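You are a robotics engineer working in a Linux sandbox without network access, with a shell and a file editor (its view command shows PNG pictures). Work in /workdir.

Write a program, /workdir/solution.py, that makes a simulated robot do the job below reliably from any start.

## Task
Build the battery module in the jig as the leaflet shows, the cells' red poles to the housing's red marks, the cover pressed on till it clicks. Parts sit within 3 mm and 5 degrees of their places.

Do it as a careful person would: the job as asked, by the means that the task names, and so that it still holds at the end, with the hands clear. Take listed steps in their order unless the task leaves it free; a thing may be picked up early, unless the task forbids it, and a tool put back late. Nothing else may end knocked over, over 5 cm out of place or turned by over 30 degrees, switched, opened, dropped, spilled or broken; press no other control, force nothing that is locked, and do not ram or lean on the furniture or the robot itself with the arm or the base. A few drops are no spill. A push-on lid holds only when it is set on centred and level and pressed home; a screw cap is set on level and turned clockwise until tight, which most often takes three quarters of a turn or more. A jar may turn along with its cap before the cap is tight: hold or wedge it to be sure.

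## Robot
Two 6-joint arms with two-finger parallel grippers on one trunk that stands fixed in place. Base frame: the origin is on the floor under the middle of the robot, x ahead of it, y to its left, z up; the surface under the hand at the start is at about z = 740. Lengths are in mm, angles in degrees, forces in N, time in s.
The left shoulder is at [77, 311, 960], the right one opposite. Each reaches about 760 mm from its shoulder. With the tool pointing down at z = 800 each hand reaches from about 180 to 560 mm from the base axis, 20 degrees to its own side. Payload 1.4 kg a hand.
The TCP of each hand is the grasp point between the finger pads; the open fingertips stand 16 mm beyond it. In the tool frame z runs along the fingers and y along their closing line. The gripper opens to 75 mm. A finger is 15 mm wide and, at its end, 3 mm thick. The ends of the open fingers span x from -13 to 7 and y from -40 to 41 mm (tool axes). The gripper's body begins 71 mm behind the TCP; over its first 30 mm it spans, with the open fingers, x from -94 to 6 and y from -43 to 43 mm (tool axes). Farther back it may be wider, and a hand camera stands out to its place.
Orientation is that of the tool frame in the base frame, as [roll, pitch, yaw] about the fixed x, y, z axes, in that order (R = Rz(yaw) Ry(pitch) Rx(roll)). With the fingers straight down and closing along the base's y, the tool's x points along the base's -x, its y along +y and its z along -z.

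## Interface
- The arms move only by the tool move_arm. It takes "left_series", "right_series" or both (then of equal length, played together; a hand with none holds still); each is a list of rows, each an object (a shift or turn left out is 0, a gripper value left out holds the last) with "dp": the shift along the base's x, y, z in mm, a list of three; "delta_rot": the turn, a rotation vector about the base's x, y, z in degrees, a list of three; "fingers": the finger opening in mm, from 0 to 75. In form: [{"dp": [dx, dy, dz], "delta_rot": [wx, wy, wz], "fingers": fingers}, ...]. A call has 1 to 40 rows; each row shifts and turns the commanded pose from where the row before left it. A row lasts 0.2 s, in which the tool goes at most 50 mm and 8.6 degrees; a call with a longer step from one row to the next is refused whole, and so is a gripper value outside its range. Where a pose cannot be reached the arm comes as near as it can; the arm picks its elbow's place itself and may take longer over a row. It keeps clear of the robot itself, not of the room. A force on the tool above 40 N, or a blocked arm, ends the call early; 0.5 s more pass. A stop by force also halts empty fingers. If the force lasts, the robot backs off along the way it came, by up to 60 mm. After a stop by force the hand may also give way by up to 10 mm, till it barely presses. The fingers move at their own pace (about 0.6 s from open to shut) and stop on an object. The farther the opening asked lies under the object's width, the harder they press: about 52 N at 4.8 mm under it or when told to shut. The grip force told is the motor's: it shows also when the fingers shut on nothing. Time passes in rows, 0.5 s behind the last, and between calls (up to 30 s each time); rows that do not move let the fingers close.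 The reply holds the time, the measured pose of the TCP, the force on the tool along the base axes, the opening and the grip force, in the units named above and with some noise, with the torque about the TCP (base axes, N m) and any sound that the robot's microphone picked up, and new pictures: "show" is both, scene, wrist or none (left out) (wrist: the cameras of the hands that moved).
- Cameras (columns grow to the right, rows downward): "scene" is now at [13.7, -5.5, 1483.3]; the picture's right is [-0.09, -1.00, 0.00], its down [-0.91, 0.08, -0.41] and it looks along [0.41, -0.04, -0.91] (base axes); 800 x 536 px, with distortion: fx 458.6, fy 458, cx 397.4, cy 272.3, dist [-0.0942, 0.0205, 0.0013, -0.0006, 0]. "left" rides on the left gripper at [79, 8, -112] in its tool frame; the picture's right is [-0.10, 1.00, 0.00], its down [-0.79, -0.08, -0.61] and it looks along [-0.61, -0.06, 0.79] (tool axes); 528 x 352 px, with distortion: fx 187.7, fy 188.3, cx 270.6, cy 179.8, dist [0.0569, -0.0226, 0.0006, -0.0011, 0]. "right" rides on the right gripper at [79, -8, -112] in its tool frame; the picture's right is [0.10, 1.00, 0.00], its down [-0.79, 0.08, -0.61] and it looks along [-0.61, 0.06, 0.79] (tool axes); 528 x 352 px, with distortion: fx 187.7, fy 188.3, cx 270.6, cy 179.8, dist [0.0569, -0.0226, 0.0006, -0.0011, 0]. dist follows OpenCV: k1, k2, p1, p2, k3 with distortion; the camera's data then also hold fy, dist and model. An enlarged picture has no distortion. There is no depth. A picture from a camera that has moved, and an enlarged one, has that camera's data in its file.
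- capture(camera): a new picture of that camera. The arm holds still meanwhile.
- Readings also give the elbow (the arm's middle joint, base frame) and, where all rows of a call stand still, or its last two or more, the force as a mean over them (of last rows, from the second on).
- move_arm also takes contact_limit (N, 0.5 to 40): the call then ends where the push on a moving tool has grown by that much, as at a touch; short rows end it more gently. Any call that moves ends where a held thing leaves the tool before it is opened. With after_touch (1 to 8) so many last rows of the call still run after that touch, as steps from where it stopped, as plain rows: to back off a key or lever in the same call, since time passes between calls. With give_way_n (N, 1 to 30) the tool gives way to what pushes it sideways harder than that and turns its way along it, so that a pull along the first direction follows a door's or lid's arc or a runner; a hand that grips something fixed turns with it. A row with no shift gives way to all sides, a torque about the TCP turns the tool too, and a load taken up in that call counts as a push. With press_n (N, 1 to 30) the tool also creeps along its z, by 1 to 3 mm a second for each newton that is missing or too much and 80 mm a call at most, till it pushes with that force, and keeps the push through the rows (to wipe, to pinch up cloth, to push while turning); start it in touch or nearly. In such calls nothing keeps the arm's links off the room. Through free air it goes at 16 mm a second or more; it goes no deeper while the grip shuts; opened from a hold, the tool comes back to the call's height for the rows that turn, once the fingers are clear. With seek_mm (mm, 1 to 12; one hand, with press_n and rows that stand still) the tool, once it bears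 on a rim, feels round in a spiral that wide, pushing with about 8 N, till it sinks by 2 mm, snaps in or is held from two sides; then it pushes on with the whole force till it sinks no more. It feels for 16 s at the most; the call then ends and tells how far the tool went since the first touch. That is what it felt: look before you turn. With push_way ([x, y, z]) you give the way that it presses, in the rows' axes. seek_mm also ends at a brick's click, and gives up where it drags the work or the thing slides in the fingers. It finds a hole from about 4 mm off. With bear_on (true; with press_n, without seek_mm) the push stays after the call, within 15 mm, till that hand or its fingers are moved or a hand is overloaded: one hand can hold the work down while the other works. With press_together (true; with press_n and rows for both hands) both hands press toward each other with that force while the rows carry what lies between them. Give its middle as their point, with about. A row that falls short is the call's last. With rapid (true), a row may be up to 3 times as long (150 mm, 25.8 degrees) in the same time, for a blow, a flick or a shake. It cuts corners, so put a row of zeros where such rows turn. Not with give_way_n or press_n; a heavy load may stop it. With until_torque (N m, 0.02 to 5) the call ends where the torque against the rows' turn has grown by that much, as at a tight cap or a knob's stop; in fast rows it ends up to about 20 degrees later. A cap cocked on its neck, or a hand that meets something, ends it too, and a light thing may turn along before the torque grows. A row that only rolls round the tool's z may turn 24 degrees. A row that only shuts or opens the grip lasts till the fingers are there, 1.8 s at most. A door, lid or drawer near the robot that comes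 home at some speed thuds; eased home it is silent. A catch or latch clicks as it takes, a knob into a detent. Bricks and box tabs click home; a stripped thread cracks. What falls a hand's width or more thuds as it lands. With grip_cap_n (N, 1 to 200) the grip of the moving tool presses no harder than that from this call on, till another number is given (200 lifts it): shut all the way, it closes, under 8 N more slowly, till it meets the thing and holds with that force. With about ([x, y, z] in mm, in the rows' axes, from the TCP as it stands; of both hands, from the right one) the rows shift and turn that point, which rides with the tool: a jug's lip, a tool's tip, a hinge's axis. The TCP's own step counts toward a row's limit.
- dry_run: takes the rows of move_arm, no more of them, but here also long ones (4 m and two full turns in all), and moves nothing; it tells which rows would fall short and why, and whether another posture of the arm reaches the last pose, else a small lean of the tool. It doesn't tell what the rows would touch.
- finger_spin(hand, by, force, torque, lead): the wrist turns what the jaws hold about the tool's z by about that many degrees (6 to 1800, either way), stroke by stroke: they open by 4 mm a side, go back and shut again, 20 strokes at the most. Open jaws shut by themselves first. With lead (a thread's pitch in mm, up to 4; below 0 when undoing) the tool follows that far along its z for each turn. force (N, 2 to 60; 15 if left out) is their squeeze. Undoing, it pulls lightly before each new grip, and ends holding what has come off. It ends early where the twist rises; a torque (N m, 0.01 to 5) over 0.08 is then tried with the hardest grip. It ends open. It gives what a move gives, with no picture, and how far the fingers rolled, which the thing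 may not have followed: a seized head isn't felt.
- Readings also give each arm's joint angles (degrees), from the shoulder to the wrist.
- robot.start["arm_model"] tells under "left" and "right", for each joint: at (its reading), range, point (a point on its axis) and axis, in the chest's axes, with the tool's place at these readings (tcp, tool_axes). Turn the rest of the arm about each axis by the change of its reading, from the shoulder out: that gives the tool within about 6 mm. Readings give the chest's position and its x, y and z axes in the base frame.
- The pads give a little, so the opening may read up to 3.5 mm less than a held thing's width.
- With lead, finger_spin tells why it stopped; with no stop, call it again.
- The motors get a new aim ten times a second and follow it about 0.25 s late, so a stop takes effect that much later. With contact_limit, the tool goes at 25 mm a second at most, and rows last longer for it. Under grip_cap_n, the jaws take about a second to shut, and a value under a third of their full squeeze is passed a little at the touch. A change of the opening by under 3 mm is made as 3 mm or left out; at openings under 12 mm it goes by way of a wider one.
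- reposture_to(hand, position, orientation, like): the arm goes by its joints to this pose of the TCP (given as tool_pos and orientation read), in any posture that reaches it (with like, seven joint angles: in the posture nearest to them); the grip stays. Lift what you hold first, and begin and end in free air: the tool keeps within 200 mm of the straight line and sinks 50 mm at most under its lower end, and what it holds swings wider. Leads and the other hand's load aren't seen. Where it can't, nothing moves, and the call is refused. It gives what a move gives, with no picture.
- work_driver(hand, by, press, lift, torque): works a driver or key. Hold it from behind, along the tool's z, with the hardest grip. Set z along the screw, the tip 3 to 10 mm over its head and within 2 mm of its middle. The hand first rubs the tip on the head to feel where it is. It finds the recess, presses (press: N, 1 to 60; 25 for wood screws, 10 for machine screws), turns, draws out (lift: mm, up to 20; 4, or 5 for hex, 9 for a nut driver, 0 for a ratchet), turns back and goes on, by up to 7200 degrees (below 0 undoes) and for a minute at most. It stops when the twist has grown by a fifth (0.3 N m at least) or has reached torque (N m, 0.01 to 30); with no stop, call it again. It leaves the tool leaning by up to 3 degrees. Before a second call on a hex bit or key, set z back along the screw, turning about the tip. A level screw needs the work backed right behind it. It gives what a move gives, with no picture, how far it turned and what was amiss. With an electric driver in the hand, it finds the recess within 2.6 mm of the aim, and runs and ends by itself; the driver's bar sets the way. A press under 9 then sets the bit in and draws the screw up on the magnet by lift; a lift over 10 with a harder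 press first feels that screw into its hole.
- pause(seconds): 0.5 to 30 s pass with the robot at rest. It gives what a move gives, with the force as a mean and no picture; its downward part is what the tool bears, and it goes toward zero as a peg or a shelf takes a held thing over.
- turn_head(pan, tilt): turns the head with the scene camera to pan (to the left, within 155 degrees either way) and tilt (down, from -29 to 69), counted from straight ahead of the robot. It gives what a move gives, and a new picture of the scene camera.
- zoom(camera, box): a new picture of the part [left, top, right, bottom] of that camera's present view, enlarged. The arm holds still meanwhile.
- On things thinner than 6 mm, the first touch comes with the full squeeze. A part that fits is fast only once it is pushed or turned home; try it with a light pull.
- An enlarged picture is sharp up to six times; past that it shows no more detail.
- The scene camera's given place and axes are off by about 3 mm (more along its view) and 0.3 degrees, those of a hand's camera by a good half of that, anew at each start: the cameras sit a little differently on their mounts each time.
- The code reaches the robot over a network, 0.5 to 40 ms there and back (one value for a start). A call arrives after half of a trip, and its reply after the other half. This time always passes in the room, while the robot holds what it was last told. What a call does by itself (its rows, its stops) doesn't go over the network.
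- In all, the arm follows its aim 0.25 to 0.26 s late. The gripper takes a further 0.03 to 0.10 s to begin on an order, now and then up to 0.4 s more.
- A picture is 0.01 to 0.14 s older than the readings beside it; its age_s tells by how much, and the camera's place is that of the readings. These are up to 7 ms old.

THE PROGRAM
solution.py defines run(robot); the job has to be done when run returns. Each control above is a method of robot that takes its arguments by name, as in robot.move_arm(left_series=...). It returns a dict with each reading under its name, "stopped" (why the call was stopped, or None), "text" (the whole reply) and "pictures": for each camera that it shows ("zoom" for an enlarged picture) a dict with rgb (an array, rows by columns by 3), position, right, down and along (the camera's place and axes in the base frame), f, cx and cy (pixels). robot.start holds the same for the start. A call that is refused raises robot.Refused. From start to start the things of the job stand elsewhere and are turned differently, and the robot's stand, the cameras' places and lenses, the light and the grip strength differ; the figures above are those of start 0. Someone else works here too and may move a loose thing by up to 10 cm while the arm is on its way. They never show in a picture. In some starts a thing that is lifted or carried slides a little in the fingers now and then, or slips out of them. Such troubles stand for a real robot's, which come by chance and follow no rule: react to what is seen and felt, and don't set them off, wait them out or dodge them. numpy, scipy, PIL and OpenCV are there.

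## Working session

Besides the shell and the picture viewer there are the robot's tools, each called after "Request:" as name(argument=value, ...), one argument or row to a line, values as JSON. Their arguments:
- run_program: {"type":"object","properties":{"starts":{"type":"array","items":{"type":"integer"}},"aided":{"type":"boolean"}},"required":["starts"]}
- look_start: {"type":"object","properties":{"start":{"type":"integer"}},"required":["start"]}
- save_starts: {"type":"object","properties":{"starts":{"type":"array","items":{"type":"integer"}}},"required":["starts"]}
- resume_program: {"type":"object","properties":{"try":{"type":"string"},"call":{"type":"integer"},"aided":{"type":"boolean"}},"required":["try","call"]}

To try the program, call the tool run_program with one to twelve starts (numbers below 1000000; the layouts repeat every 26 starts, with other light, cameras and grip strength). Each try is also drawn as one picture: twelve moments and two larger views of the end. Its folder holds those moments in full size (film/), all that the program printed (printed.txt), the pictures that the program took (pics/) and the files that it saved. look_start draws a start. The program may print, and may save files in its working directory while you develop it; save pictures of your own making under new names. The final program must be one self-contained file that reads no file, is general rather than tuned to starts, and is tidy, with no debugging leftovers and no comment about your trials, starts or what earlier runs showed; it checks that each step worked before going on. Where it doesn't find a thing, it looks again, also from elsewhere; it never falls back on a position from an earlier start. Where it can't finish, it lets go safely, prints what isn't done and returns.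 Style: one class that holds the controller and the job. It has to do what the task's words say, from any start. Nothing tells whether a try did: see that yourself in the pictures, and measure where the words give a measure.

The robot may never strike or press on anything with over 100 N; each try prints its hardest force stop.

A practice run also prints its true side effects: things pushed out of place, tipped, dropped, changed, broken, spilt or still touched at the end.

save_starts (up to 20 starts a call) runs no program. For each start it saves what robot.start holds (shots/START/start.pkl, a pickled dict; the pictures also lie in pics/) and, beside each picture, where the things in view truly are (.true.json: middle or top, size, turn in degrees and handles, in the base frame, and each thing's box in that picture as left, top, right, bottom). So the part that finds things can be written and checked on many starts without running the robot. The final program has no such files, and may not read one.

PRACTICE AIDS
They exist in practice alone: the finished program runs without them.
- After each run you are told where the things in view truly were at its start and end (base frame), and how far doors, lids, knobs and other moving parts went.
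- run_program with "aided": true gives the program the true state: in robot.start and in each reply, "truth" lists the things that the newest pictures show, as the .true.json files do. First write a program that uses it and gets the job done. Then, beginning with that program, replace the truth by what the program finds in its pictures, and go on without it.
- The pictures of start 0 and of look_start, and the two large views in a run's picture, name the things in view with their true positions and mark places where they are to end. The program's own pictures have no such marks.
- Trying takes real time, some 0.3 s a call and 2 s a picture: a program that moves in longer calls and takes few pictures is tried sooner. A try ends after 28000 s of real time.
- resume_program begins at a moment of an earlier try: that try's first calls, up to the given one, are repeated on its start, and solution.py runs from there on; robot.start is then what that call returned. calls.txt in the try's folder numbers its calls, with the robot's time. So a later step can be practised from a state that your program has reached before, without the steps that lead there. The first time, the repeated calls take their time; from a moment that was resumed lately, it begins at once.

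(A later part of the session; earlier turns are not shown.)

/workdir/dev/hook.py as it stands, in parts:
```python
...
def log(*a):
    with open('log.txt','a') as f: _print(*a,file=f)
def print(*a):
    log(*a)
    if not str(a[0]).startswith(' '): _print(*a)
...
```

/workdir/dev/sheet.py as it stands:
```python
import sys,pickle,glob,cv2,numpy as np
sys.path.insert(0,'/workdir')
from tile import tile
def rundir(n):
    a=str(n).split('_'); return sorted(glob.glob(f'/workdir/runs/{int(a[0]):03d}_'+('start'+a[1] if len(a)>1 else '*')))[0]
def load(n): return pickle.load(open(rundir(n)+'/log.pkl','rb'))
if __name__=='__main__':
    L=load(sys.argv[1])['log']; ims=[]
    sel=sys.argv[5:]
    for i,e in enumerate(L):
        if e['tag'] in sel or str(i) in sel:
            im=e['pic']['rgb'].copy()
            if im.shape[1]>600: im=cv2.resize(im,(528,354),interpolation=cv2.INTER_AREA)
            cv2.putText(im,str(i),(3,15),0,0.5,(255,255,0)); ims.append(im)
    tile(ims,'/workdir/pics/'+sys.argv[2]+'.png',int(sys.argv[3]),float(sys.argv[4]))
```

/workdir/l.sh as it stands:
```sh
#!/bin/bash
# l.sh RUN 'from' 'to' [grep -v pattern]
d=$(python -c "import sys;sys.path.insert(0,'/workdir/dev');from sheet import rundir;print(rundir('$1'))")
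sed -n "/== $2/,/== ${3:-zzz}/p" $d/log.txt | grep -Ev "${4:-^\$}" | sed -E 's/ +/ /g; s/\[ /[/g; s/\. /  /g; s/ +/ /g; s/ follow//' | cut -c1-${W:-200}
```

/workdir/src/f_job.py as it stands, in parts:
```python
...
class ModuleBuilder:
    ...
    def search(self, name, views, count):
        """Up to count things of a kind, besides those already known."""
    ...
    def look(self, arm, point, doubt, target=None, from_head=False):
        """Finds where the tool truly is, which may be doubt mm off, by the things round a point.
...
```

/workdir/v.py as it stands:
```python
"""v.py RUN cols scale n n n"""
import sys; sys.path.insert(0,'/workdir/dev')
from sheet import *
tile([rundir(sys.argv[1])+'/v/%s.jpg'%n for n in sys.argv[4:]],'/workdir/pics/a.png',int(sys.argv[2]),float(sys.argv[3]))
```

View /workdir/runs/023_start3/film.png

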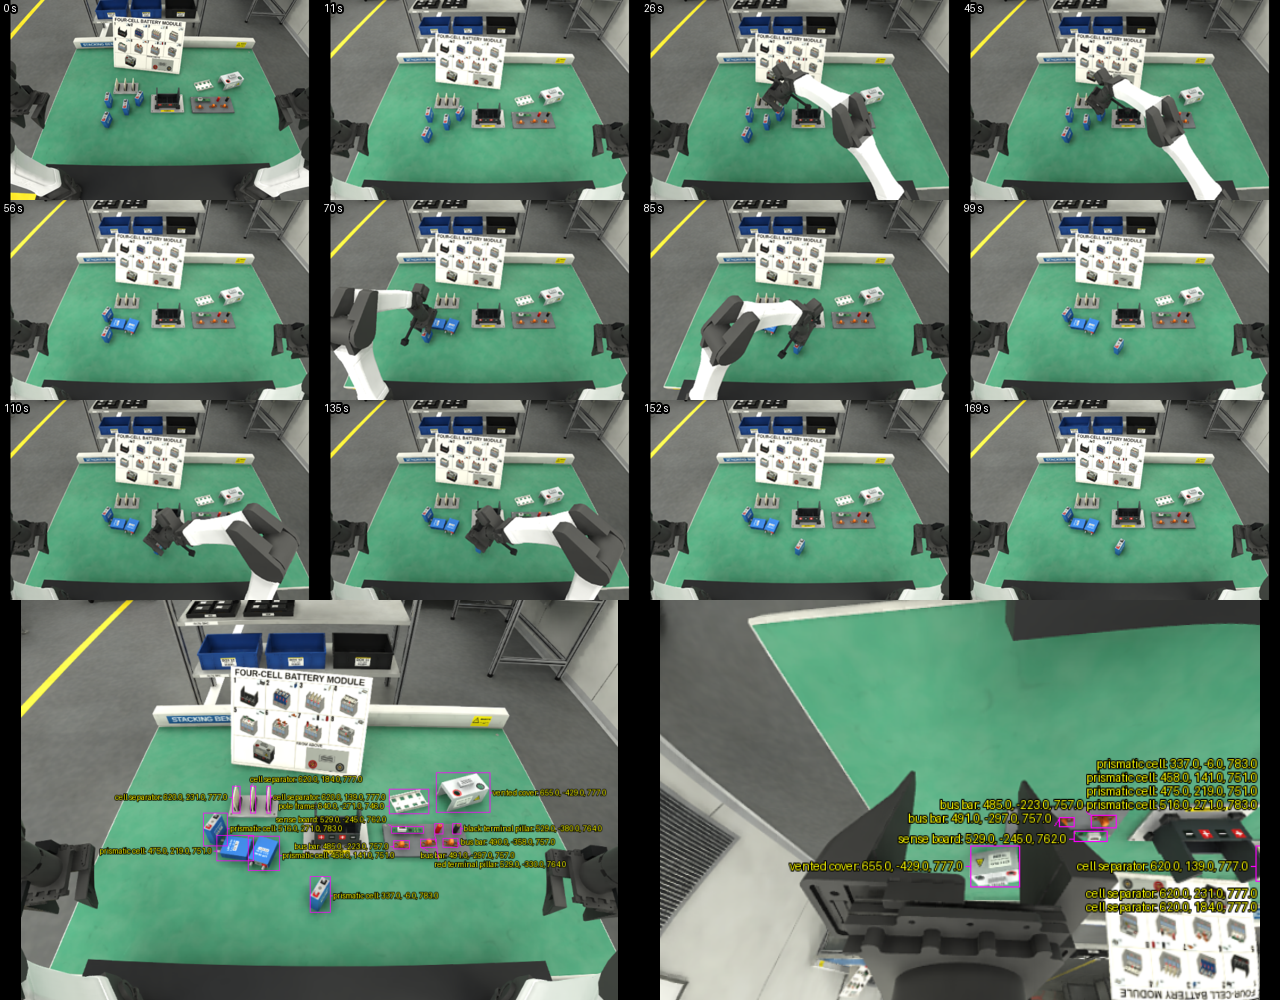

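```bash
cd /workdir && W=200 ./l.sh 23_11 'cell 4' 'zzz' '^ +lower|nudge' | cut -c1-200 | head -90
```

```text
== cell 4 call 104 t 159
 c105 travel r 25 [253.1 -467.9 919.5] F [-2.3 2.1 -2.2] w 74.6 0.1 
 c106 travel l 19 [495.4 143.9 872.6] F [0.8 0.5 2.1] w 42.0 0.0 
 #45 look full:0.78/120 hous:0.88/59 cell:1.00/84 cell:0.81/192 full:0.61/195 sepa:0.32/19 sepa:0.78/36 sepa:0.78/49 cell:0.79/236 | tool[-2.7 -7.9 -3.3 3.7 0.4 -5.2] cell[0.8 0.9 -1.1 0.1 -0.2 -0 ]
 approach [2.9 9.4 -62.7 -3.1 -0 6.1]
 #46 look full:0.55/51 cell:0.65/57 full:0.62/157 sepa:0.81/42 cell:0.82/171 | tool[-2.1 -2.1 -0.8 0.5 -0 0.2] cell[-0.3 -1.2 0.1 0 0.1 0.3]
 approach [2.5 -0.2 -33.9 -1.6 -0 0.2]
 #47 look full:0.58/50 hous:1.00/18 cell:0.54/48 full:0.61/127 sepa:0.80/20 sepa:0.81/52 cell:0.66/186 | tool[0.6 0 1.8 0.1 -0.3 0.1]
 approach [-0.7 0.1 -9.7 0.1 0.8 -0.3]
 #48 look full:0.56/52 hous:1.00/20 cell:0.50/44 full:0.61/127 sepa:0.78/18 sepa:0.84/51 cell:0.61/169 |
 approach [-1.9 -0.7 -1.5 0.2 0.8 -0.5]
 c115 set_fingers pick l 2 [501.6 153.9 811.1] F [7 -2.4 5 ] w 21.6 52.8 
 c116 glide l 7 [505.5 152.8 832.7] F [0.3 -0.4 -5.5] w 21.6 52.9 
 #49 look full:0.66/67 hous:1.00/24 cell:0.79/107 full:0.77/104 sepa:0.89/19 sepa:0.71/48 cell*:0.54/125 | tool[-0.6 1.5 -2.4 -0.1 0.1 -0.2] cell[0.8 -0.1 -1.3 0.2 0.4 0.3]
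 c118 travel l 26 [342.9 -56 840.4] F [-0.3 0.7 0.2] w 21.6 53.1 
 #50 look full:0.90/102 hous:0.93/55 tray:0.22/18 cell*:0.79/223 | tool[3.8 0.8 -1.5 1 0.2 -1.4] cell[-0.5 -0.7 0 0.7 -0.4 0.3]
 #51 look full:0.92/84 hous:1.00/36 cell*:0.76/259 | tool[-0.4 1.1 -0.4 0.2 -0.1 -0.1] cell[0.1 -0.5 0.1 0.5 0.1 0.3]
 #52 look full:0.97/79 cell*:0.76/254 | tool[0.6 0.8 0.3 -0 -0 0.1] cell[0 -0.5 -0 0.5 0 0.3]
 #53 look full:0.97/71 cell*:0.75/261 | cell[0 -0.5 0.1 0.5 0 0.2]
 #54 look full:0.93/58 cell*:0.68/255 | tool[-0.1 -0.8 0.4 0.1 0.2 0.1]
 #55 look full:0.98/58 cell*:0.67/259 |
 #56 look full:0.97/59 cell*:0.68/259 | tool[0.8 0.7 -0.2 -0.1 0 0.1]
 #57 look full:0.96/56 cell*:0.66/251 |
 #58 look full:0.90/51 cell*:0.65/263 | tool[0.5 0.8 0 -0.3 0.2 -0.3]
 #59 look full:0.94/50 cell*:0.71/258 | tool[0.6 0.7 -0.2 -0 -0.2 -0 ]
 #60 look full:0.96/49 cell*:0.69/259 | tool[0.9 0.6 -0.5 -0.1 -0.2 -0.2]
 c151 let_go l 2 [339.6 -59.8 814.4] F [-5.2 6.3 -0.9] w 21.6 53.4 
 c152 set_fingers let_go l 2 [339.6 -60.2 814.6] F [-4 5 -0.1] w 41.6 0.1 
 c153 let_go l 6 [341.2 -60.5 831 ] F [0.4 -0.3 -2.7] w 41.6 0.0 
 c154 glide l 3 [344.6 -63.7 847.2] F [-0.7 1.8 -2.3] w 59.6 0.0 
 c155 travel l 26 [238.4 467.9 917.3] F [-2.8 -3.9 -1.9] w 74.6 0.0 
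 c156 travel r 24 [334.9 -54.2 878.5] F [0.3 0.3 2.1] w 74.6 0.1 
 #61 look full:0.87/104 hous:0.99/138 tray:0.85/20 cell:0.78/331 | tool[2 -6.9 -0.9 -1.4 -0.9 -1.1] cell[2 -1.3 -0.5 -0.3 -0.4 0.4]
 approach [4.9 8.2 -63.3 0.6 -0.9 0.4]
 #62 look full:0.78/89 hous:1.00/71 cell:0.87/160 | tool[0.2 0.7 -0.2 -0 0.2 0.1]
 approach [-1.7 2.5 -36.6 -0 0.2 0.5]
 #63 look full:0.79/80 hous:0.98/47 cell:0.79/167 | tool[1.4 -0.9 0.1 0 -0 -0.1]
 approach [-1.6 1.9 -4 -0 0.2 0.3]
 #64 look full:0.79/77 hous:1.00/37 cell:0.76/161 |
 approach [-0.6 0.6 -0.5 -0.1 0.3 0.1]
 c165 set_fingers pick r 2 [339.1 -45.3 815.2] F [1 0.5 5 ] w 53.6 53.0 
 c166 glide r 6 [339.3 -44.3 834.3] F [1 0.3 -5.3] w 53.6 52.5 
 #65 look full:0.82/88 hous:1.00/138 cell*:0.83/124 | tool[0 1 -3.2 -0.4 -0.4 -0.3]
 c168 travel r 37 [339 -44.8 923.6] F [0.4 0.4 -0.2] w 0.0 41.0 stopped in row 5 (right hand): the held thing left the tool; the commanded pose is now the measured one stopped in row 5 (right hand): t
cell 4: the part slipped out of the fingers stopped in row 5 (right hand): the held thing left the tool; the commanded pose is now the measured one
 c169 set_fingers free_hands r 2 [339.1 -44.9 923.5] F [0.5 -0.6 -0.1] w 6.0 0.1 
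 c170 glide r 6 [339.2 -42.9 960.9] F [1.2 -0.2 -2.8] w 6.0 0.2 
 c171 travel r 24 [248.7 -470.3 920.4] F [-2.7 4.1 -1.3] w 75.0 0.0 
 #66 confirm cell:0.82/144 |
 #67 confirm cell:0.84/167 | cell[0.6 0.8 -0 -0 -0.1 -0.5]
 #68 confirm sepa:0.89/66 | sepa[0.5 -0.2 -0 0.6 0 0 ]
 #69 confirm sepa:0.87/68 | sepa[0.6 -0.1 -0 0.2 0 0 ]
 #70 confirm sepa:0.84/69 | sepa[1.2 0 -0 -0.1 -0.1 0 ]
 #71 confirm cove:0.92/775 |
 #72 confirm fram:0.84/311 |
 #73 confirm red :1.00/54 | red [-0.1 -0 -0 -0 -0 7.6]
 #74 confirm blac:1.00/55 | blac[-0 0 -0 -0 -0 -8.1]
 #75 confirm bar:0.92/101 |
 #76 confirm bar:0.92/106 |
 #77 confirm bar:0.89/105 |
 #78 confirm boar:0.99/185 |
 c187 travel l 14 [393 240.9 876 ] F [-0.9 -0.2 2.5] w 41.6 0.0 
 #79 look cell:0.53/76 cell:0.69/232 | tool[-3.7 -3.4 -1.4 0.1 -0.2 -1.1] cell[0.2 0.5 -0.8 0 -0.1 -0.5]
 approach [6.9 4.7 -66.3 0.1 -0.3 0.5]
 #80 look cell:0.70/46 cell:0.81/181 | tool[0.9 0.3 0.1 -0.1 -0 -0.1]
 approach [-0.6 1.6 -40 0.2 0.4 0.3]
 #81 look cell:0.63/27 cell:0.61/176 | tool[0.8 0.4 0.3 -0.1 -0 -0 ]
 approach [-0.5 0.7 -5.8 -0 -0.1 0.2]
 #82 look cell:0.68/25 cell:0.57/170 | tool[0.5 -0.7 1.1 -0 -0.1 -0.1] cell[0.6 -0.3 0.4 0 -0 0.1]
 approach [-0.9 0.4 -0.5 0.1 0.1 0.2]
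 c196 set_fingers pick l 2 [400.6 245.7 809.3] F [-4.2 0.2 3 ] w 21.7 52.8 
 c197 glide l 6 [404.2 244.9 830.9] F [1.3 -0.6 -5.4] w 21.7 53.2 
 #83 look cell:0.61/33 cell*:0.52/119 | tool[-0.2 2.1 -2.1 0.1 0.7 -0.6] cell[-0.1 0 -0.9 -0.1 -0.1 -0.2]
 c199 travel l 29 [334 -58.4 840.4] F [-2 0.9 -0.2] w 21.7 52.9 
 #84 look full:0.90/97 hous:1.00/27 tray:0.06/17 cell*:0.63/196 | tool[-4.3 -2.5 0.9 0.3 0.6 -0.1]
 #85 look full:0.78/100 cell*:0.68/246 |
 #86 look full:0.80/98 cell*:0.67/247 | tool[0.8 -0.1 1.3 -0.1 0.1 0.1]
 #87 look full:0.81/98 cell*:0.68/248 | tool[1.4 1.3 0.8 -0.1 -0.1 0.2]
 #88 look full:0.80/96 cell*:0.64/237 | tool[0.5 1.4 1.3 -0.4 0.1 -0.3] cell[0.7 -0 -0.7 0 1.3 0.1]
 #89 look full:0.90/80 hous:1.00/42 cell*:0.48/251 | tool[0.1 -0.4 -0.7 0.3 -0.4 0.2] cell[0.1 0.5 -1.2 -0.3 0.8 0.1]
 #90 look full:0.90/86 hous:0.99/72 cell*:0.20/246 | tool[1.6 0.5 -0.6 0.5 -0.2 0.2] cell[-0.1 -0.1 0 0.4 0.5 0.5]
 #91 look full:0.93/74 cell*:0.20/230 | cell[-0.3 0.2 -0.4 0.2 0.7 0.1]
 #92 look full:0.97/68 cell*:0.24/206 | cell[-0.5 0.1 -0.7 0.1 1 0.8]
 #93 look full:1.00/66 hous:1.00/18 cell*:0.30/200 | tool[0.6 0.4 0.3 -0 -0.1 -0 ] cell[-0.8 0.5 -0.8 -0.3 0.9 1.2]
 #94 look full:0.99/69 cell*:0.43/197 | cell[0 -0 -1.1 -0 0.4 1 ]
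 #95 look full:0.97/71 cell*:0.45/195 | cell[0.3 0.3 -0.7 -0.3 -0.3 1.1]
 #96 look full:0.97/65 cell*:0.43/200 | tool[-0.4 -0.4 0.6 -0 -0.1 -0.1] cell[0.3 0.1 -0.4 -0.1 -0 0.8]
 #97 look full:0.99/71 cell*:0.46/193 | tool[-0.3 -0.3 1 -0.1 0 0.1] cell[0.2 0.1 -0.3 -0.1 0 0.9]
 #98 look full:0.97/69 cell*:0.39/209 | tool[-0.1 -0.8 1.1 -0.4 -0.1 -0.2] cell[0.7 0.6 0.2 -0.5 -1 0.2]
 #99 look full:0.94/52 cell*:0.66/231 | tool[-1.1 0.1 -2.2 0 -0 -0 ] cell[0.8 0.3 1.2 -0.3 -2.4 0.1]
```

View /workdir/runs/023_start11/film.png

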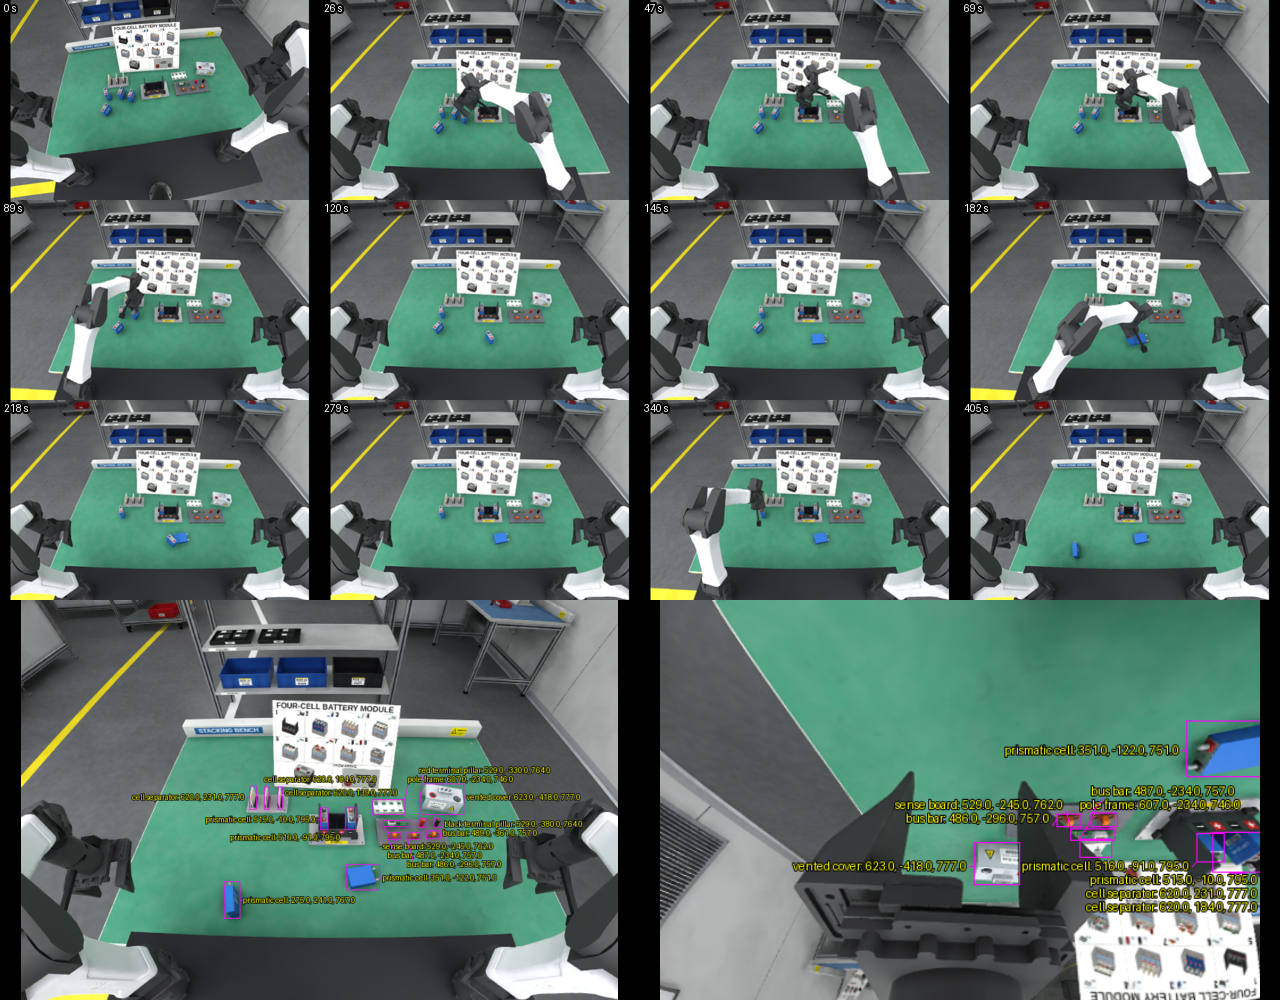

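```bash
cd /workdir && W=190 ./l.sh 23_9 'cell 4' 'cell 2' '^ +lower|nudge' | sed -E 's/(full|tray|sepa):[0-9.]+\/[0-9]+ //g' | head -48; echo; W=190 ./l.sh 23_6 'cell 1' 'cell 4' 'zzzz' | sed -E 's/(full|tray|sepa):[0-9.]+\/[0-9]+ //g' | grep -B14 'the right arm stopped'
```

```text
== cell 4 call 137 t 212
 c138 travel r 25 [248.6 -465.4 922.3] F [-2.4 2.4 -2.5] w 74.4 0.0 
 c139 travel l 16 [441.2 190.7 876.4] F [-0.5 -0.1 3.3] w 42.0 0.1 
 #55 look cell:0.74/206 cell:0.36/47 cell:0.74/240 | tool[-0.4 -0.9 -3.5 1.9 2.6 -0 ] cell[1 -1.3 -0.8 0 0.3 -0.2]
 approach [2.4 -0.1 -66 -1.7 -2.3 -0.4]
 #56 look cell:0.60/43 cell:0.60/40 cell:0.79/169 | tool[-0.3 1.1 -0.1 0 0.1 0.1]
 approach [-1.5 -0.8 -37.5 -0.5 0.3 -0.7]
 #57 look cell:0.66/38 cell:0.75/16 cell:0.68/175 | tool[0 -0.3 0.9 -0 -0.3 -0 ]
 approach [-0.5 -0.4 -5.3 -0.1 0.4 -0.2]
 #58 look cell:0.68/41 cell:0.67/168 | tool[-0.2 0.7 0.6 0 0 0.1]
 approach [0.3 -0.6 0.4 -0.2 0.5 -0.3]
 c148 set_fingers pick l 2 [443.9 189.9 809.9] F [1.2 -1.4 3.8] w 21.6 56.7 
 c149 glide l 6 [446.5 188.8 828.7] F [0.7 -0.4 0.1] w 21.6 55.3 
 #59 look cell:0.78/91 cell:0.73/33 cell*:0.14/127 | tool[-1 0.7 -0.7 -0.3 0.1 -0.1] cell[0.5 0 0.5 -0.4 1.4 -0.1]
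 c151 travel l 23 [367.9 -52.3 839.4] F [0 0.5 0.6] w 21.2 56.2 
 #60 look hous:0.97/98 cell*:0.37/215 | tool[2.6 8.8 -4.5 0.5 -1.5 -0.5] cell[2.7 -0.3 2.6 -0 -0.7 0 ]
 #61 look hous:0.82/84 cell*:0.32/276 | tool[0.7 -1.2 0.7 0.4 -0.1 0.5] cell[1.1 1.4 -0.2 0.4 0.4 -0.4]
 #62 look hous:0.78/74 cell*:0.35/266 | tool[1.5 0.6 1.2 -0 -0.3 0.2] cell[0.2 1.8 -0.2 0.1 0.2 -0.7]
 #63 look hous:0.80/76 cell*:0.32/272 | tool[0.6 0.8 0.4 -0.1 -0.1 0.1] cell[0.3 0.8 -0.5 0.9 -0 -1.7]
 #64 look hous:0.81/74 cell*:0.36/269 | tool[1.4 0.4 1 -0.2 -0 0.2] cell[0.3 1.9 -0.2 0.2 0.1 -0.5]
 #65 look hous:0.80/76 cell*:0.33/278 | tool[1 -0.2 0.6 -0.1 -0.2 0 ] cell[0.6 1.8 0.4 0.1 0.5 -0.3]
 c170 wiggle lower l 36 [371.1 -63.1 826.4] F [4.9 -0.7 19.5] w 21.2 55.8 
 #66 look hous:0.83/70 cell*:0.36/247 | tool[0.7 0.6 0.9 -0.3 -0.1 -0.4] cell[1.3 0.3 1 -0.5 1.6 -0.2]
 #67 look hous:0.78/65 cell*:0.38/235 | tool[1.5 -1.3 1.5 -0.1 -0.5 0 ] cell[0 0.5 0.5 -0.6 0.5 0 ]
 #68 look hous:0.88/73 cell*:0.38/247 | tool[0.8 -0.1 0.3 -0 0 0.1] cell[0.4 1.2 0 -1.1 0.6 0.6]
 #69 look hous:0.87/82 cell*:0.38/247 | tool[0.7 0.1 0.2 -0.1 -0.1 -0.1] cell[0.9 1.4 -0.2 -1.3 0.7 0.8]
 #70 look hous:0.99/92 cell*:0.33/246 | tool[2.4 -0.8 4.1 0.1 1 0.2] cell[0.7 0.5 -0.1 -0.5 0.4 0.4]
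 #71 look hous:0.98/107 cell*:0.60/247 | tool[1.2 -0.2 3.5 -0.3 0.1 -0 ] cell[1.8 1.9 5.1 -1.4 0.2 0.6]
 #72 look hous:0.99/87 cell*:0.70/256 | tool[0.1 -0.5 0.1 0.1 -0.1 0.2] cell[0.5 2.1 2 -1.7 1.4 0.8]
 #73 look hous:0.99/74 cell*:0.70/250 | cell[0 2.4 0.1 -1.9 0.2 0.8]
 #74 look hous:0.99/76 cell*:0.69/250 | cell[0 2.3 0 -1.8 0.1 0.8]
 c197 let_go l 2 [364.3 -61 817.4] F [6.8 2 28.5] w 21.2 55.9 
 c198 set_fingers let_go l 2 [332 -53.6 799 ] F [1.9 -2.6 0.9] w 42.4 0.6 
 c199 let_go l 6 [331 -53.2 816.1] F [0.2 0.3 -3.4] w 42.4 0.1 
 c200 glide l 5 [300.9 -48.7 818.2] F [-3.9 7.1 0.4] w 60.4 0.1 
 c201 travel l 27 [201.5 478.4 903.7] F [-2.9 -2.9 -1.8] w 75.2 0.1 
 c202 travel r 24 [372.2 -46.1 878.2] F [0.1 -0.3 1.6] w 74.4 0.2 
 #75 look hous:0.94/152 cell:0.90/29 cell:0.00/306 | tool[1.5 -0.6 -0.4 -1.2 1.6 0.7]
cell 4: the cell is no longer where it was seen
 c205 set_fingers free_hands r 2 [373.5 -45.6 877.8] F [-0.6 -1.1 3.1] w 74.4 0.1 
 c206 glide r 6 [377 -44 912.9] F [1.3 0.7 -2.9] w 74.4 0.0 
 c207 travel r 23 [243.3 -470 915.1] F [-2.4 3 -1.5] w 74.4 0.2 
 #76 confirm cell:0.12/147 | cell[2.7 9.7 -0 -0 -0 0.5]
 #77 confirm cell:0.69/160 | cell[0.1 -0.7 -0 0.1 -0 -0 ]
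 #78 confirm cell:0.69/166 | cell[-0.7 -0.3 -0 0 -0 0.3]
 #79 confirm |
 #80 confirm | sepa[-0.9 0.1 -0 0.8 0.1 0.3]
 #81 confirm | sepa[-1.4 0.2 -0 -0.3 0.1 0.1]

 c35 glide r 7 [403.9 98.3 836.9] F [0.9 0.9 -5.4] w 53.8 57.5 
 #22 look cell:1.00/45 cell:0.97/65 cell*:0.85/126 | tool[-0.9 -0.2 -2.6 0 0.2 0.2] cell[-0.1 1.3 -0.1 -0.6 -0.2 1 ]
 c37 travel r 16 [433.5 -14.7 884.7] F [-0.8 -0.2 1.2] w 53.8 58.0 
 #23 look hous:0.76/176 cell:0.93/194 cell*:0.62/174 | tool[-0.8 1.1 2.2 0.4 0.5 0.2] cell[-0.1 -0.1 0.3 0.4 0.3 0.6]
 c40 glide r 12 [480 -15.1 881.9] F [-18.5 -3.1 1 ] w 53.8 57.9 
 #24 look hous:0.25/251 cell:0.88/141 cell*:0.67/137 | tool[-5.7 5.1 0.3 0.9 0.7 0.5] cell[0.3 1.3 -0.6 -0.9 -0.2 0.6]
 lower [52.1 -2.5 -57.9 -1.1 -10.7 0.2] over 17.9 strain [-13.5 0.1 0.3 -0 3.6 -0.6] [-18.5, -3.1, 1.0]
 c43 nudge r 11 [481.5 -15.5 875.3] F [-9.6 2.2 8.9] w 53.8 57.6 
 #25 look hous:0.25/230 cell:0.84/180 cell*:0.75/203 | tool[-0.6 0.6 1.4 0.2 1 -0.4] cell[0 1.1 0.1 -0.6 0.1 0.7]
 lower [53.1 -3.1 -53 -1.3 -11.8 -0.4] over 13.0 strain [-16.9 0.3 -1.1 0.3 4.5 0.2] [-9.6, 2.2, 8.9]
 c46 nudge r 11 [482.7 -15.6 871.9] F [-23.1 -4.8 20.9] w 53.8 58.6 
 #26 look hous:0.25/228 cell:0.89/179 cell*:0.76/208 | tool[-1.4 0.1 2.6 0.1 0.3 0.1] cell[0.4 1.1 -0.3 -0.4 0.5 0.8]
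 lower [53.5 -3.3 -52.1 -1.3 -11.8 -0.2] over 12.1 strain [-18.3 0.6 -0.6 0.7 5.1 0.1] [-23.1, -4.8, 20.9]
 c49 nudge r 11 [477.2 -13.9 873.5] F [-2.7 0.6 0.8] w 53.8 58.0 stopped in row 5 (right hand): the arm was blocked; the commanded pose is now the measured one stops so far: 1 stopped in row
cell 1: the right arm stopped: stopped in row 5 (right hand): the arm was blocked; the commanded pose is now the measured one
```

```bash
cd /workdir && for s in 4 10; do grep -E '^   board' runs/023_start$s/log.txt; W=190 ./l.sh 23_$s 'board' 'bar 1' 'zzzz' | sed -E 's/(full|sepa):[0-9.]+\/[0-9]+ //g' | sed '/no longer/q'; done; sed '/== cell 1/q' runs/023_start5/log.txt | grep -E 'confirm'; W=190 ./l.sh 23_7 'frame' 'board' 'zzzz' | grep -v confirm | sed -E 's/(full|sepa):[0-9.]+\/[0-9]+ //g'
```

```text
   board [ 533.2 -244.1  740.1   -0.2    0.    -0.2]
== board call 886 t 1295
 c887 travel r 28 [529.2 -222.7 808.9] F [-0.2 0.4 1.8] w 38.4 0.1 
 #301 look cove:0.73/187 red :0.93/85 bar:0.81/84 bar:0.74/87 bar:0.75/159 boar:0.20/245 | tool[1.3 4.6 3.3 1.3 -1.9 0.3] boar[-1.7 2.3 -1.1 -0 -0.2 -1.7]
board: the board is no longer where it was seen
   board [ 538.9 -251.   740.1   -0.3    0.    -0.2]
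== board call 773 t 1032
 c774 travel r 30 [536.9 -232.4 804.3] F [-2.2 0.5 1.9] w 37.5 0.0 
 #262 look red :1.00/87 bar:1.00/34 bar:0.77/56 bar:0.81/155 boar:0.72/296 | tool[4.1 -2.1 -3 0.4 -0.2 -0.2] boar[-7.8 3.7 7.2 -0.5 0.2 0.1]
 approach [-12.3 4.1 -32.1 -0.3 -0.2 0.6]
 c777 nudge r 7 [528.4 -231 788.4] F [0.8 -0.1 3.4] w 37.5 0.1 
 #263 look bar:0.61/49 bar:1.00/39 boar:0.74/145 | tool[1.5 -1.1 0.8 0.5 -0.1 0.1] boar[-0.5 0.4 0.7 0.1 0 -0.7]
 approach [-4.3 4.7 -16.1 -0.8 0.4 -0.5]
 c779 nudge r 2 [528.1 -227.1 787.9] F [-5.8 -1.5 1.6] w 37.5 0.0 
 #264 look bar:0.73/49 bar:1.00/38 boar:0.71/141 | boar[0.5 -0.1 -0.2 0.1 0 -0.1]
 approach [-3.5 0.6 -15.5 0 0.5 -0.6]
 c781 nudge r 1 [526.9 -225.9 788 ] F [1.6 -0.1 0.5] w 37.5 0.2 
 #265 look bar:0.78/50 bar:1.00/39 boar:0.72/145 |
 approach [-2.5 -0.6 -15.3 0.2 0.1 0.2]
 c783 nudge r 4 [520.5 -227 776.9] F [-0.1 -0.6 2.9] w 37.5 0.1 
 #266 look bar:0.81/47 bar:0.97/38 boar:0.74/137 |
 approach [3.9 0.1 -4.6 0.6 -1.4 0.2]
 c785 nudge r 2 [521.4 -227 771.9] F [-8.8 -1.6 4.4] w 37.5 0.1 
 #267 look bar:0.83/48 bar:1.00/39 boar:0.43/136 | tool[0.5 0.1 -0.2 -0.1 0.5 -0.3] boar[-1.9 0 -0.2 -0 -0 2.7]
board: the board is no longer where it was seen
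      #3 confirm full:0.88/548 |
      #4 confirm cell:0.82/125 |
      #5 confirm cell:0.73/127 |
      #6 confirm cell:0.61/163 |
      #7 confirm cell:0.64/166 |
      #8 confirm tray:0.46/236 | tray[ 0.6  0.1  0.  -0.1 -0.1 -0.3]
      #9 confirm full:0.54/457 |
      #10 confirm cove:0.92/774 |
      #11 confirm fram:0.94/241 |
      #12 confirm red :1.00/49 | red [ 0.3  0.  -0.  -0.   0.  -9.5]
      #13 confirm blac:1.00/50 | blac[ 0.1  0.2 -0.  -0.  -0.  -9.7]
      #14 confirm bar:0.84/107 |
      #15 confirm bar:0.91/90 |
      #16 confirm bar:0.78/96 | bar[ 0.5  0.1 -0.  -0.  -0.   2.4]
      #17 confirm boar:0.22/167 | boar[ 1.4 -3.6  0.  -0.   0.   0.6]
      #18 confirm boar:0.12/181 | boar[ 1.   0.2 -0.   0.   0.  -0.6]
== frame call 939 t 1314
 c940 travel l 27 [238.8 470 918 ] F [-2.9 -2 -1.6] w 74.6 0.1 
 c941 travel r 24 [617.7 -244.7 807.3] F [-3.4 -0.1 2.4] w 16.8 0.0 
 #316 look hous:0.84/44 cell:0.73/78 cove:0.55/229 red :1.00/17 boar:0.47/273 fram:0.57/498 | tool[1.6 -7.8 21.2 -0.1 -8.6 -5.1] fram[3.4 0.7 -3.4 0.4 -0.2 0.2]
 approach [1.7 9.7 -70.1 1.7 1.9 5.7]
 c944 nudge r 19 [617 -237.4 742.7] F [7.6 1.4 -3.4] w 16.8 0.1 
 #317 look fram:0.87/309 | tool[-5.6 -4.9 -1 1.2 2.1 0.9] fram[-0.1 4.8 -0.8 -0.2 -0.1 -2.6]
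 approach [-0 13.7 -6.4 1 -4.1 -4.2]
 c946 nudge r 5 [626.7 -231.6 751.7] F [-8.4 -3.7 11.4] w 16.6 0.1 
 #318 look fram:0.06/291 | tool[-3.4 -2.1 -5.8 -1.3 -1.1 0.3] fram[0.8 -0.2 -0 -0 0 2.4]
frame: the frame is no longer where it was seen
 c948 set_fingers free_hands r 2 [632.3 -232 752.9] F [3.2 -3.3 11.5] w 22.3 0.1 
 c949 glide r 7 [651.5 -229.4 791 ] F [-5.4 -1.9 0.5] w 22.6 0.0 
 c950 travel r 25 [236.7 -470.7 931 ] F [-1.6 2.8 -1.2] w 74.9 0.1 
 c961 travel r 25 [629.3 -227.5 788.8] F [1.4 0.9 1.4] w 16.8 0.0 stopped in row 25 (right hand): the arm was blocked; the commanded pose is now the measured one stops so far: 1 stopped in r
frame: the right arm stopped: stopped in row 25 (right hand): the arm was blocked; the commanded pose is now the measured one
 c962 set_fingers free_hands r 2 [627.4 -228 786.4] F [1.5 0.3 0.7] w 22.8 0.1 stops so far: 1
 c963 glide r 6 [622.9 -229.5 818.9] F [3.1 0.5 -3.1] w 22.8 0.0 stops so far: 1
 c964 travel r 23 [233.4 -475.1 932.4] F [-3.5 3.8 -2.2] w 74.9 0.0 stops so far: 1
 c976 travel r 25 [626 -225.7 782.4] F [-0.3 0.4 2.7] w 16.8 0.0 stops so far: 1
 #336 look hous:0.91/43 cell:0.73/81 cove:0.86/219 boar:1.00/71 tray:0.50/70 fram:0.87/542 | tool[19.5 -1.4 12.7 0.4 1.4 3.4] fram[-2.7 1.1 4.3 0.1 0 -0.2]
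 approach [-17.4 1.4 -48.5 -0.8 3.9 -3.7]
 c979 nudge r 12 [614.5 -223.5 752.7] F [-3.9 -1.3 7.2] w 16.8 0.1 stops so far: 1
 #337 look fram:0.07/316 | tool[-0.9 -0.1 -2.2 -1.2 -0.8 0.6] fram[-0.1 0.2 -0.2 -0 -0 -0.6]
frame: the frame is no longer where it was seen
Not done: frame, board, bar 1, bar 3, bar 2, red pillar, black pillar, cover
 c981 set_fingers free_hands r 2 [615.2 -225.1 752.6] F [-11.5 -3.6 7.9] w 22.8 0.5 stops so far: 1
 c982 glide r 7 [613.6 -226.1 786.8] F [1.3 0.6 -2.1] w 22.8 0.0 stops so far: 1
 c983 travel r 25 [234.9 -469.5 929.2] F [-2.9 2.7 -1.5] w 74.9 0.0 stops so far: 1
real 1381.811755180359
```

```bash
cd /workdir && python v.py 23_9 2 0.9 58 59 60 72 && cp pics/a.png pics/b.png && python v.py 23_7 2 0.9 316 317 336 318
```

```text
(no output)
```

View /workdir/pics/b.png

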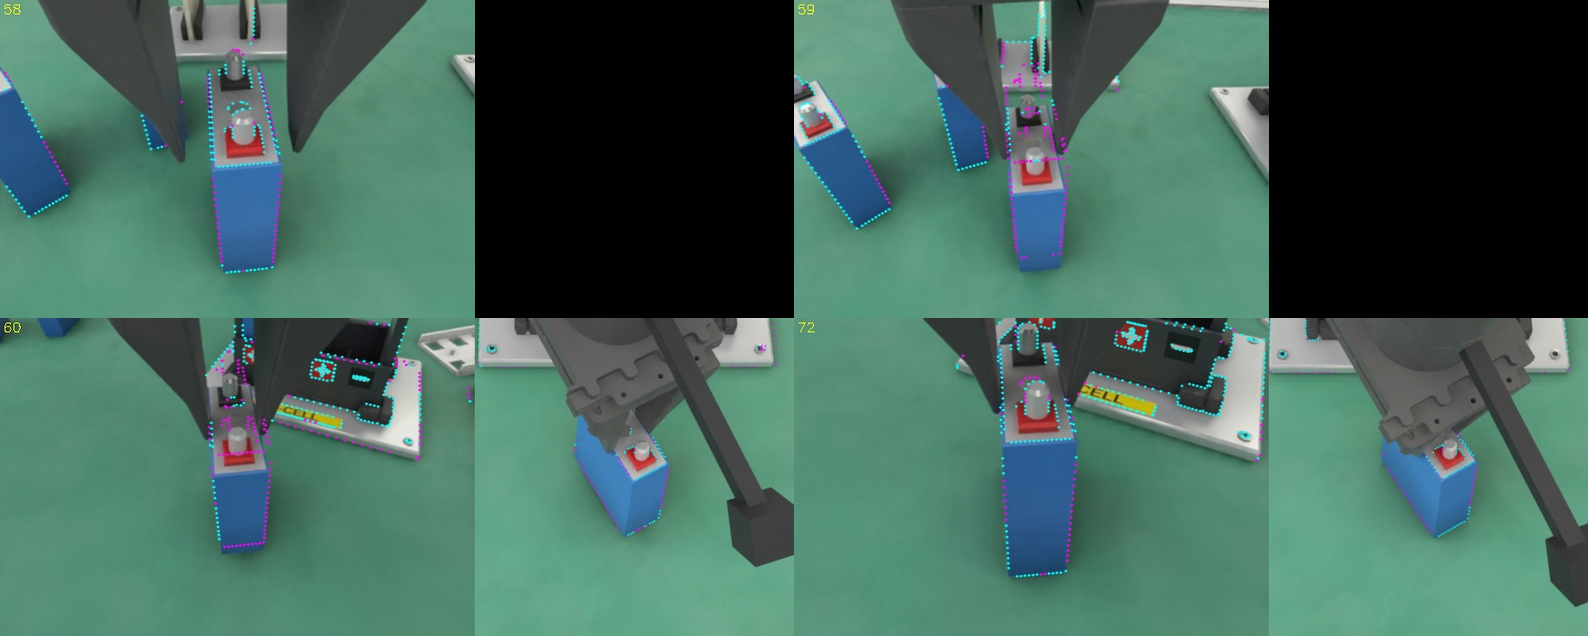

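View /workdir/pics/a.png

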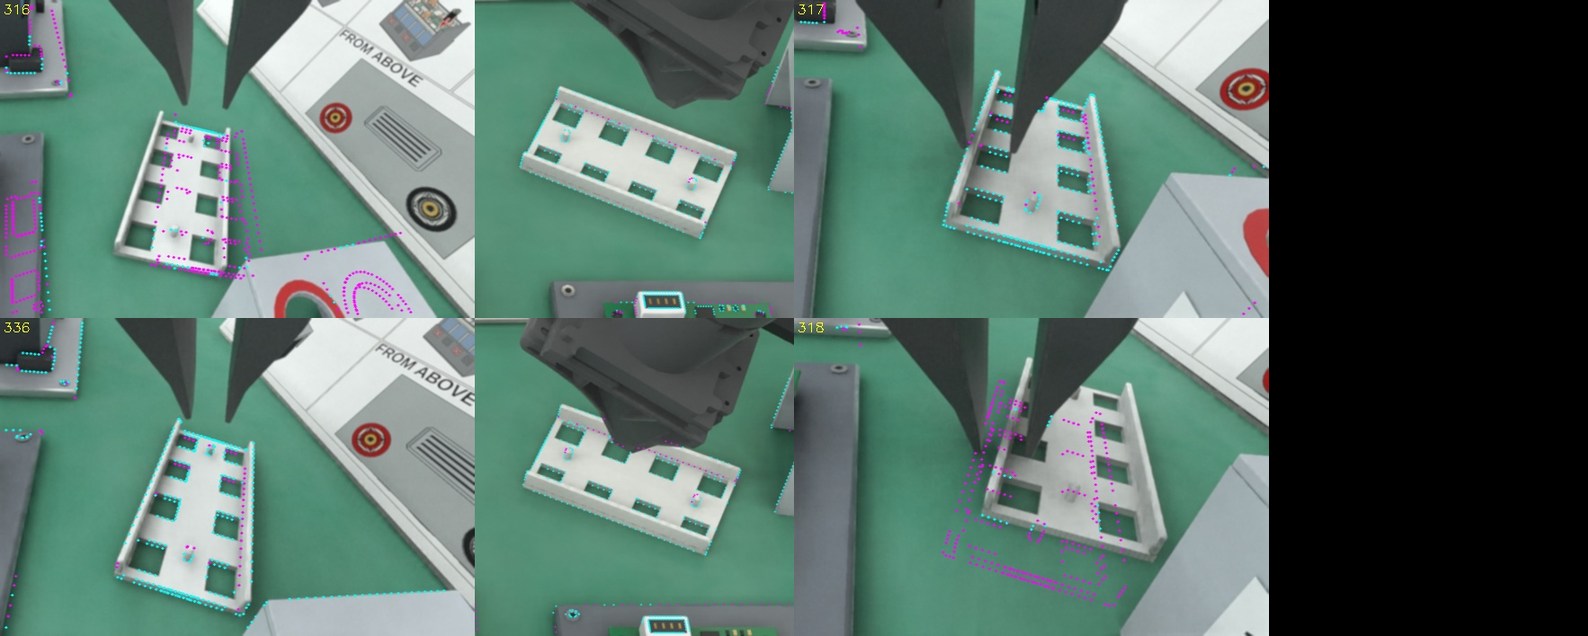

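```bash
cd /workdir && cat > dev/s1.py <<'E'
import re,glob,sys
for f in sorted(glob.glob('runs/%s_*/log.txt'%sys.argv[1])):
    out=[];lab=''
    for l in open(f):
        if l.startswith('=='): lab=' '.join(l.split()[1:-4])
        m=re.search(r'#(\d+) look.* (\S+ ?)\*:([\d.]+)/(\d+)',l)
        if m and float(m[3])<0.45: out.append('%s#%s:%s'%(lab,m[1],m[3]))
    print(f.split('/')[1],len(out),' '.join(out[:40:3]))
E
python dev/s1.py 023; grep -h "confirm tray\|confirm full" runs/023*/log.txt | cut -c7-32 | tr '\n' ' '; grep -c "^   tray" runs/023*/log.txt; grep -h "heard" runs/023*/log.txt | sed -E 's/.*(c[0-9]+ [a-z_]+).*heard/\1 heard/' | cut -c1-100; nproc; du -sh runs; df -h . | tail -1
```

```text
023_start1 23 separator 1#201:0.44 separator 1#210:0.35 separator 2#245:0.31 separator 2#248:0.33 separator 2#251:0.36 separator 3#274:0.21 bar 1#340:0.42 bar 1#353:0.24
023_start10 6 separator 3#222:0.38 bar 1#316:0.43
023_start11 48 cell 4#90:0.20 cell 4#93:0.30 cell 4#98:0.39 cell 2#150:0.25 cell 2#153:0.21 cell 2#157:0.42 cell 2#160:0.16 cell 2#163:0.10 cell 2#166:0.12 cell 2#169:0.14 cell 2#172:0.23 cell 2#175:0.13 cell 2#178:0.07 cell 2#181:0.06
023_start3 0 
023_start4 9 separator 1#170:0.43 separator 1#180:0.44 separator 3#225:0.38
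023_start5 6 separator 1#201:0.42 separator 1#206:0.44
023_start6 31 separator 1#212:0.38 separator 1#219:0.43 separator 2#241:0.38 separator 2#245:0.42 separator 3#268:0.38 separator 3#272:0.44 separator 3#280:0.41 bar 1#346:0.40 bar 1#350:0.44 bar 1#354:0.39 red pillar#426:0.41
023_start7 61 cell 1#32:0.36 cell 1#35:0.31 cell 1#38:0.17 cell 1#41:0.21 cell 1#44:0.21 cell 1#47:0.16 cell 1#50:0.21 cell 1#53:0.30 cell 1#56:0.24 cell 1#59:0.15 cell 1#62:0.20 cell 1#65:0.26 cell 1#68:0.22 cell 1#71:0.23
023_start8 26 separator 1#213:0.40 separator 1#216:0.41 separator 2#234:0.33 separator 2#240:0.44 separator 3#261:0.29 bar 1#335:0.42 bar 1#338:0.38 bar 1#344:0.18 red pillar#413:0.37
023_start9 12 cell 4#59:0.14 cell 4#62:0.35 cell 4#65:0.33 cell 4#68:0.38
#3 confirm full:0.88/562 | #8 confirm full:0.54/462 | #3 confirm full:0.87/539 | #8 confirm full:0.53/466 | #3 confirm full:0.72/556 | #8 confirm tray:0.53/238 | #9 confirm full:0.47/467 | #3 confirm full:0.72/543 | #8 confirm full:0.50/464 | #3 confirm full:0.78/538 | #8 confirm full:0.51/457 | #3 confirm full:0.88/548 | #8 confirm tray:0.46/236 | #9 confirm full:0.54/457 | #3 confirm full:0.67/540 | #8 confirm full:0.50/464 | #51 confirm tray:0.60/220  #3 confirm full:0.66/539 | #8 confirm full:0.47/457 | #335 confirm tray:0.56/225 #3 confirm full:0.87/540 | #8 confirm tray:0.58/236 | #9 confirm full:0.52/465 | #3 confirm full:0.61/548 | #8 confirm tray:0.50/236 | #9 confirm full:0.48/464 | runs/023_start1/log.txt:0
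runs/023_start10/log.txt:0
runs/023_start11/log.txt:1
runs/023_start3/log.txt:0
runs/023_start4/log.txt:0
runs/023_start5/log.txt:1
runs/023_start6/log.txt:0
runs/023_start7/log.txt:0
runs/023_start8/log.txt:1
runs/023_start9/log.txt:1
c1445 follow heard: snap
c1356 follow heard: snap
c1419 follow heard: snap stops so far: 1
c1412 follow heard: snap
2
7.9G	runs
/dev/vda        252G  9.4G   72G  12% /
```

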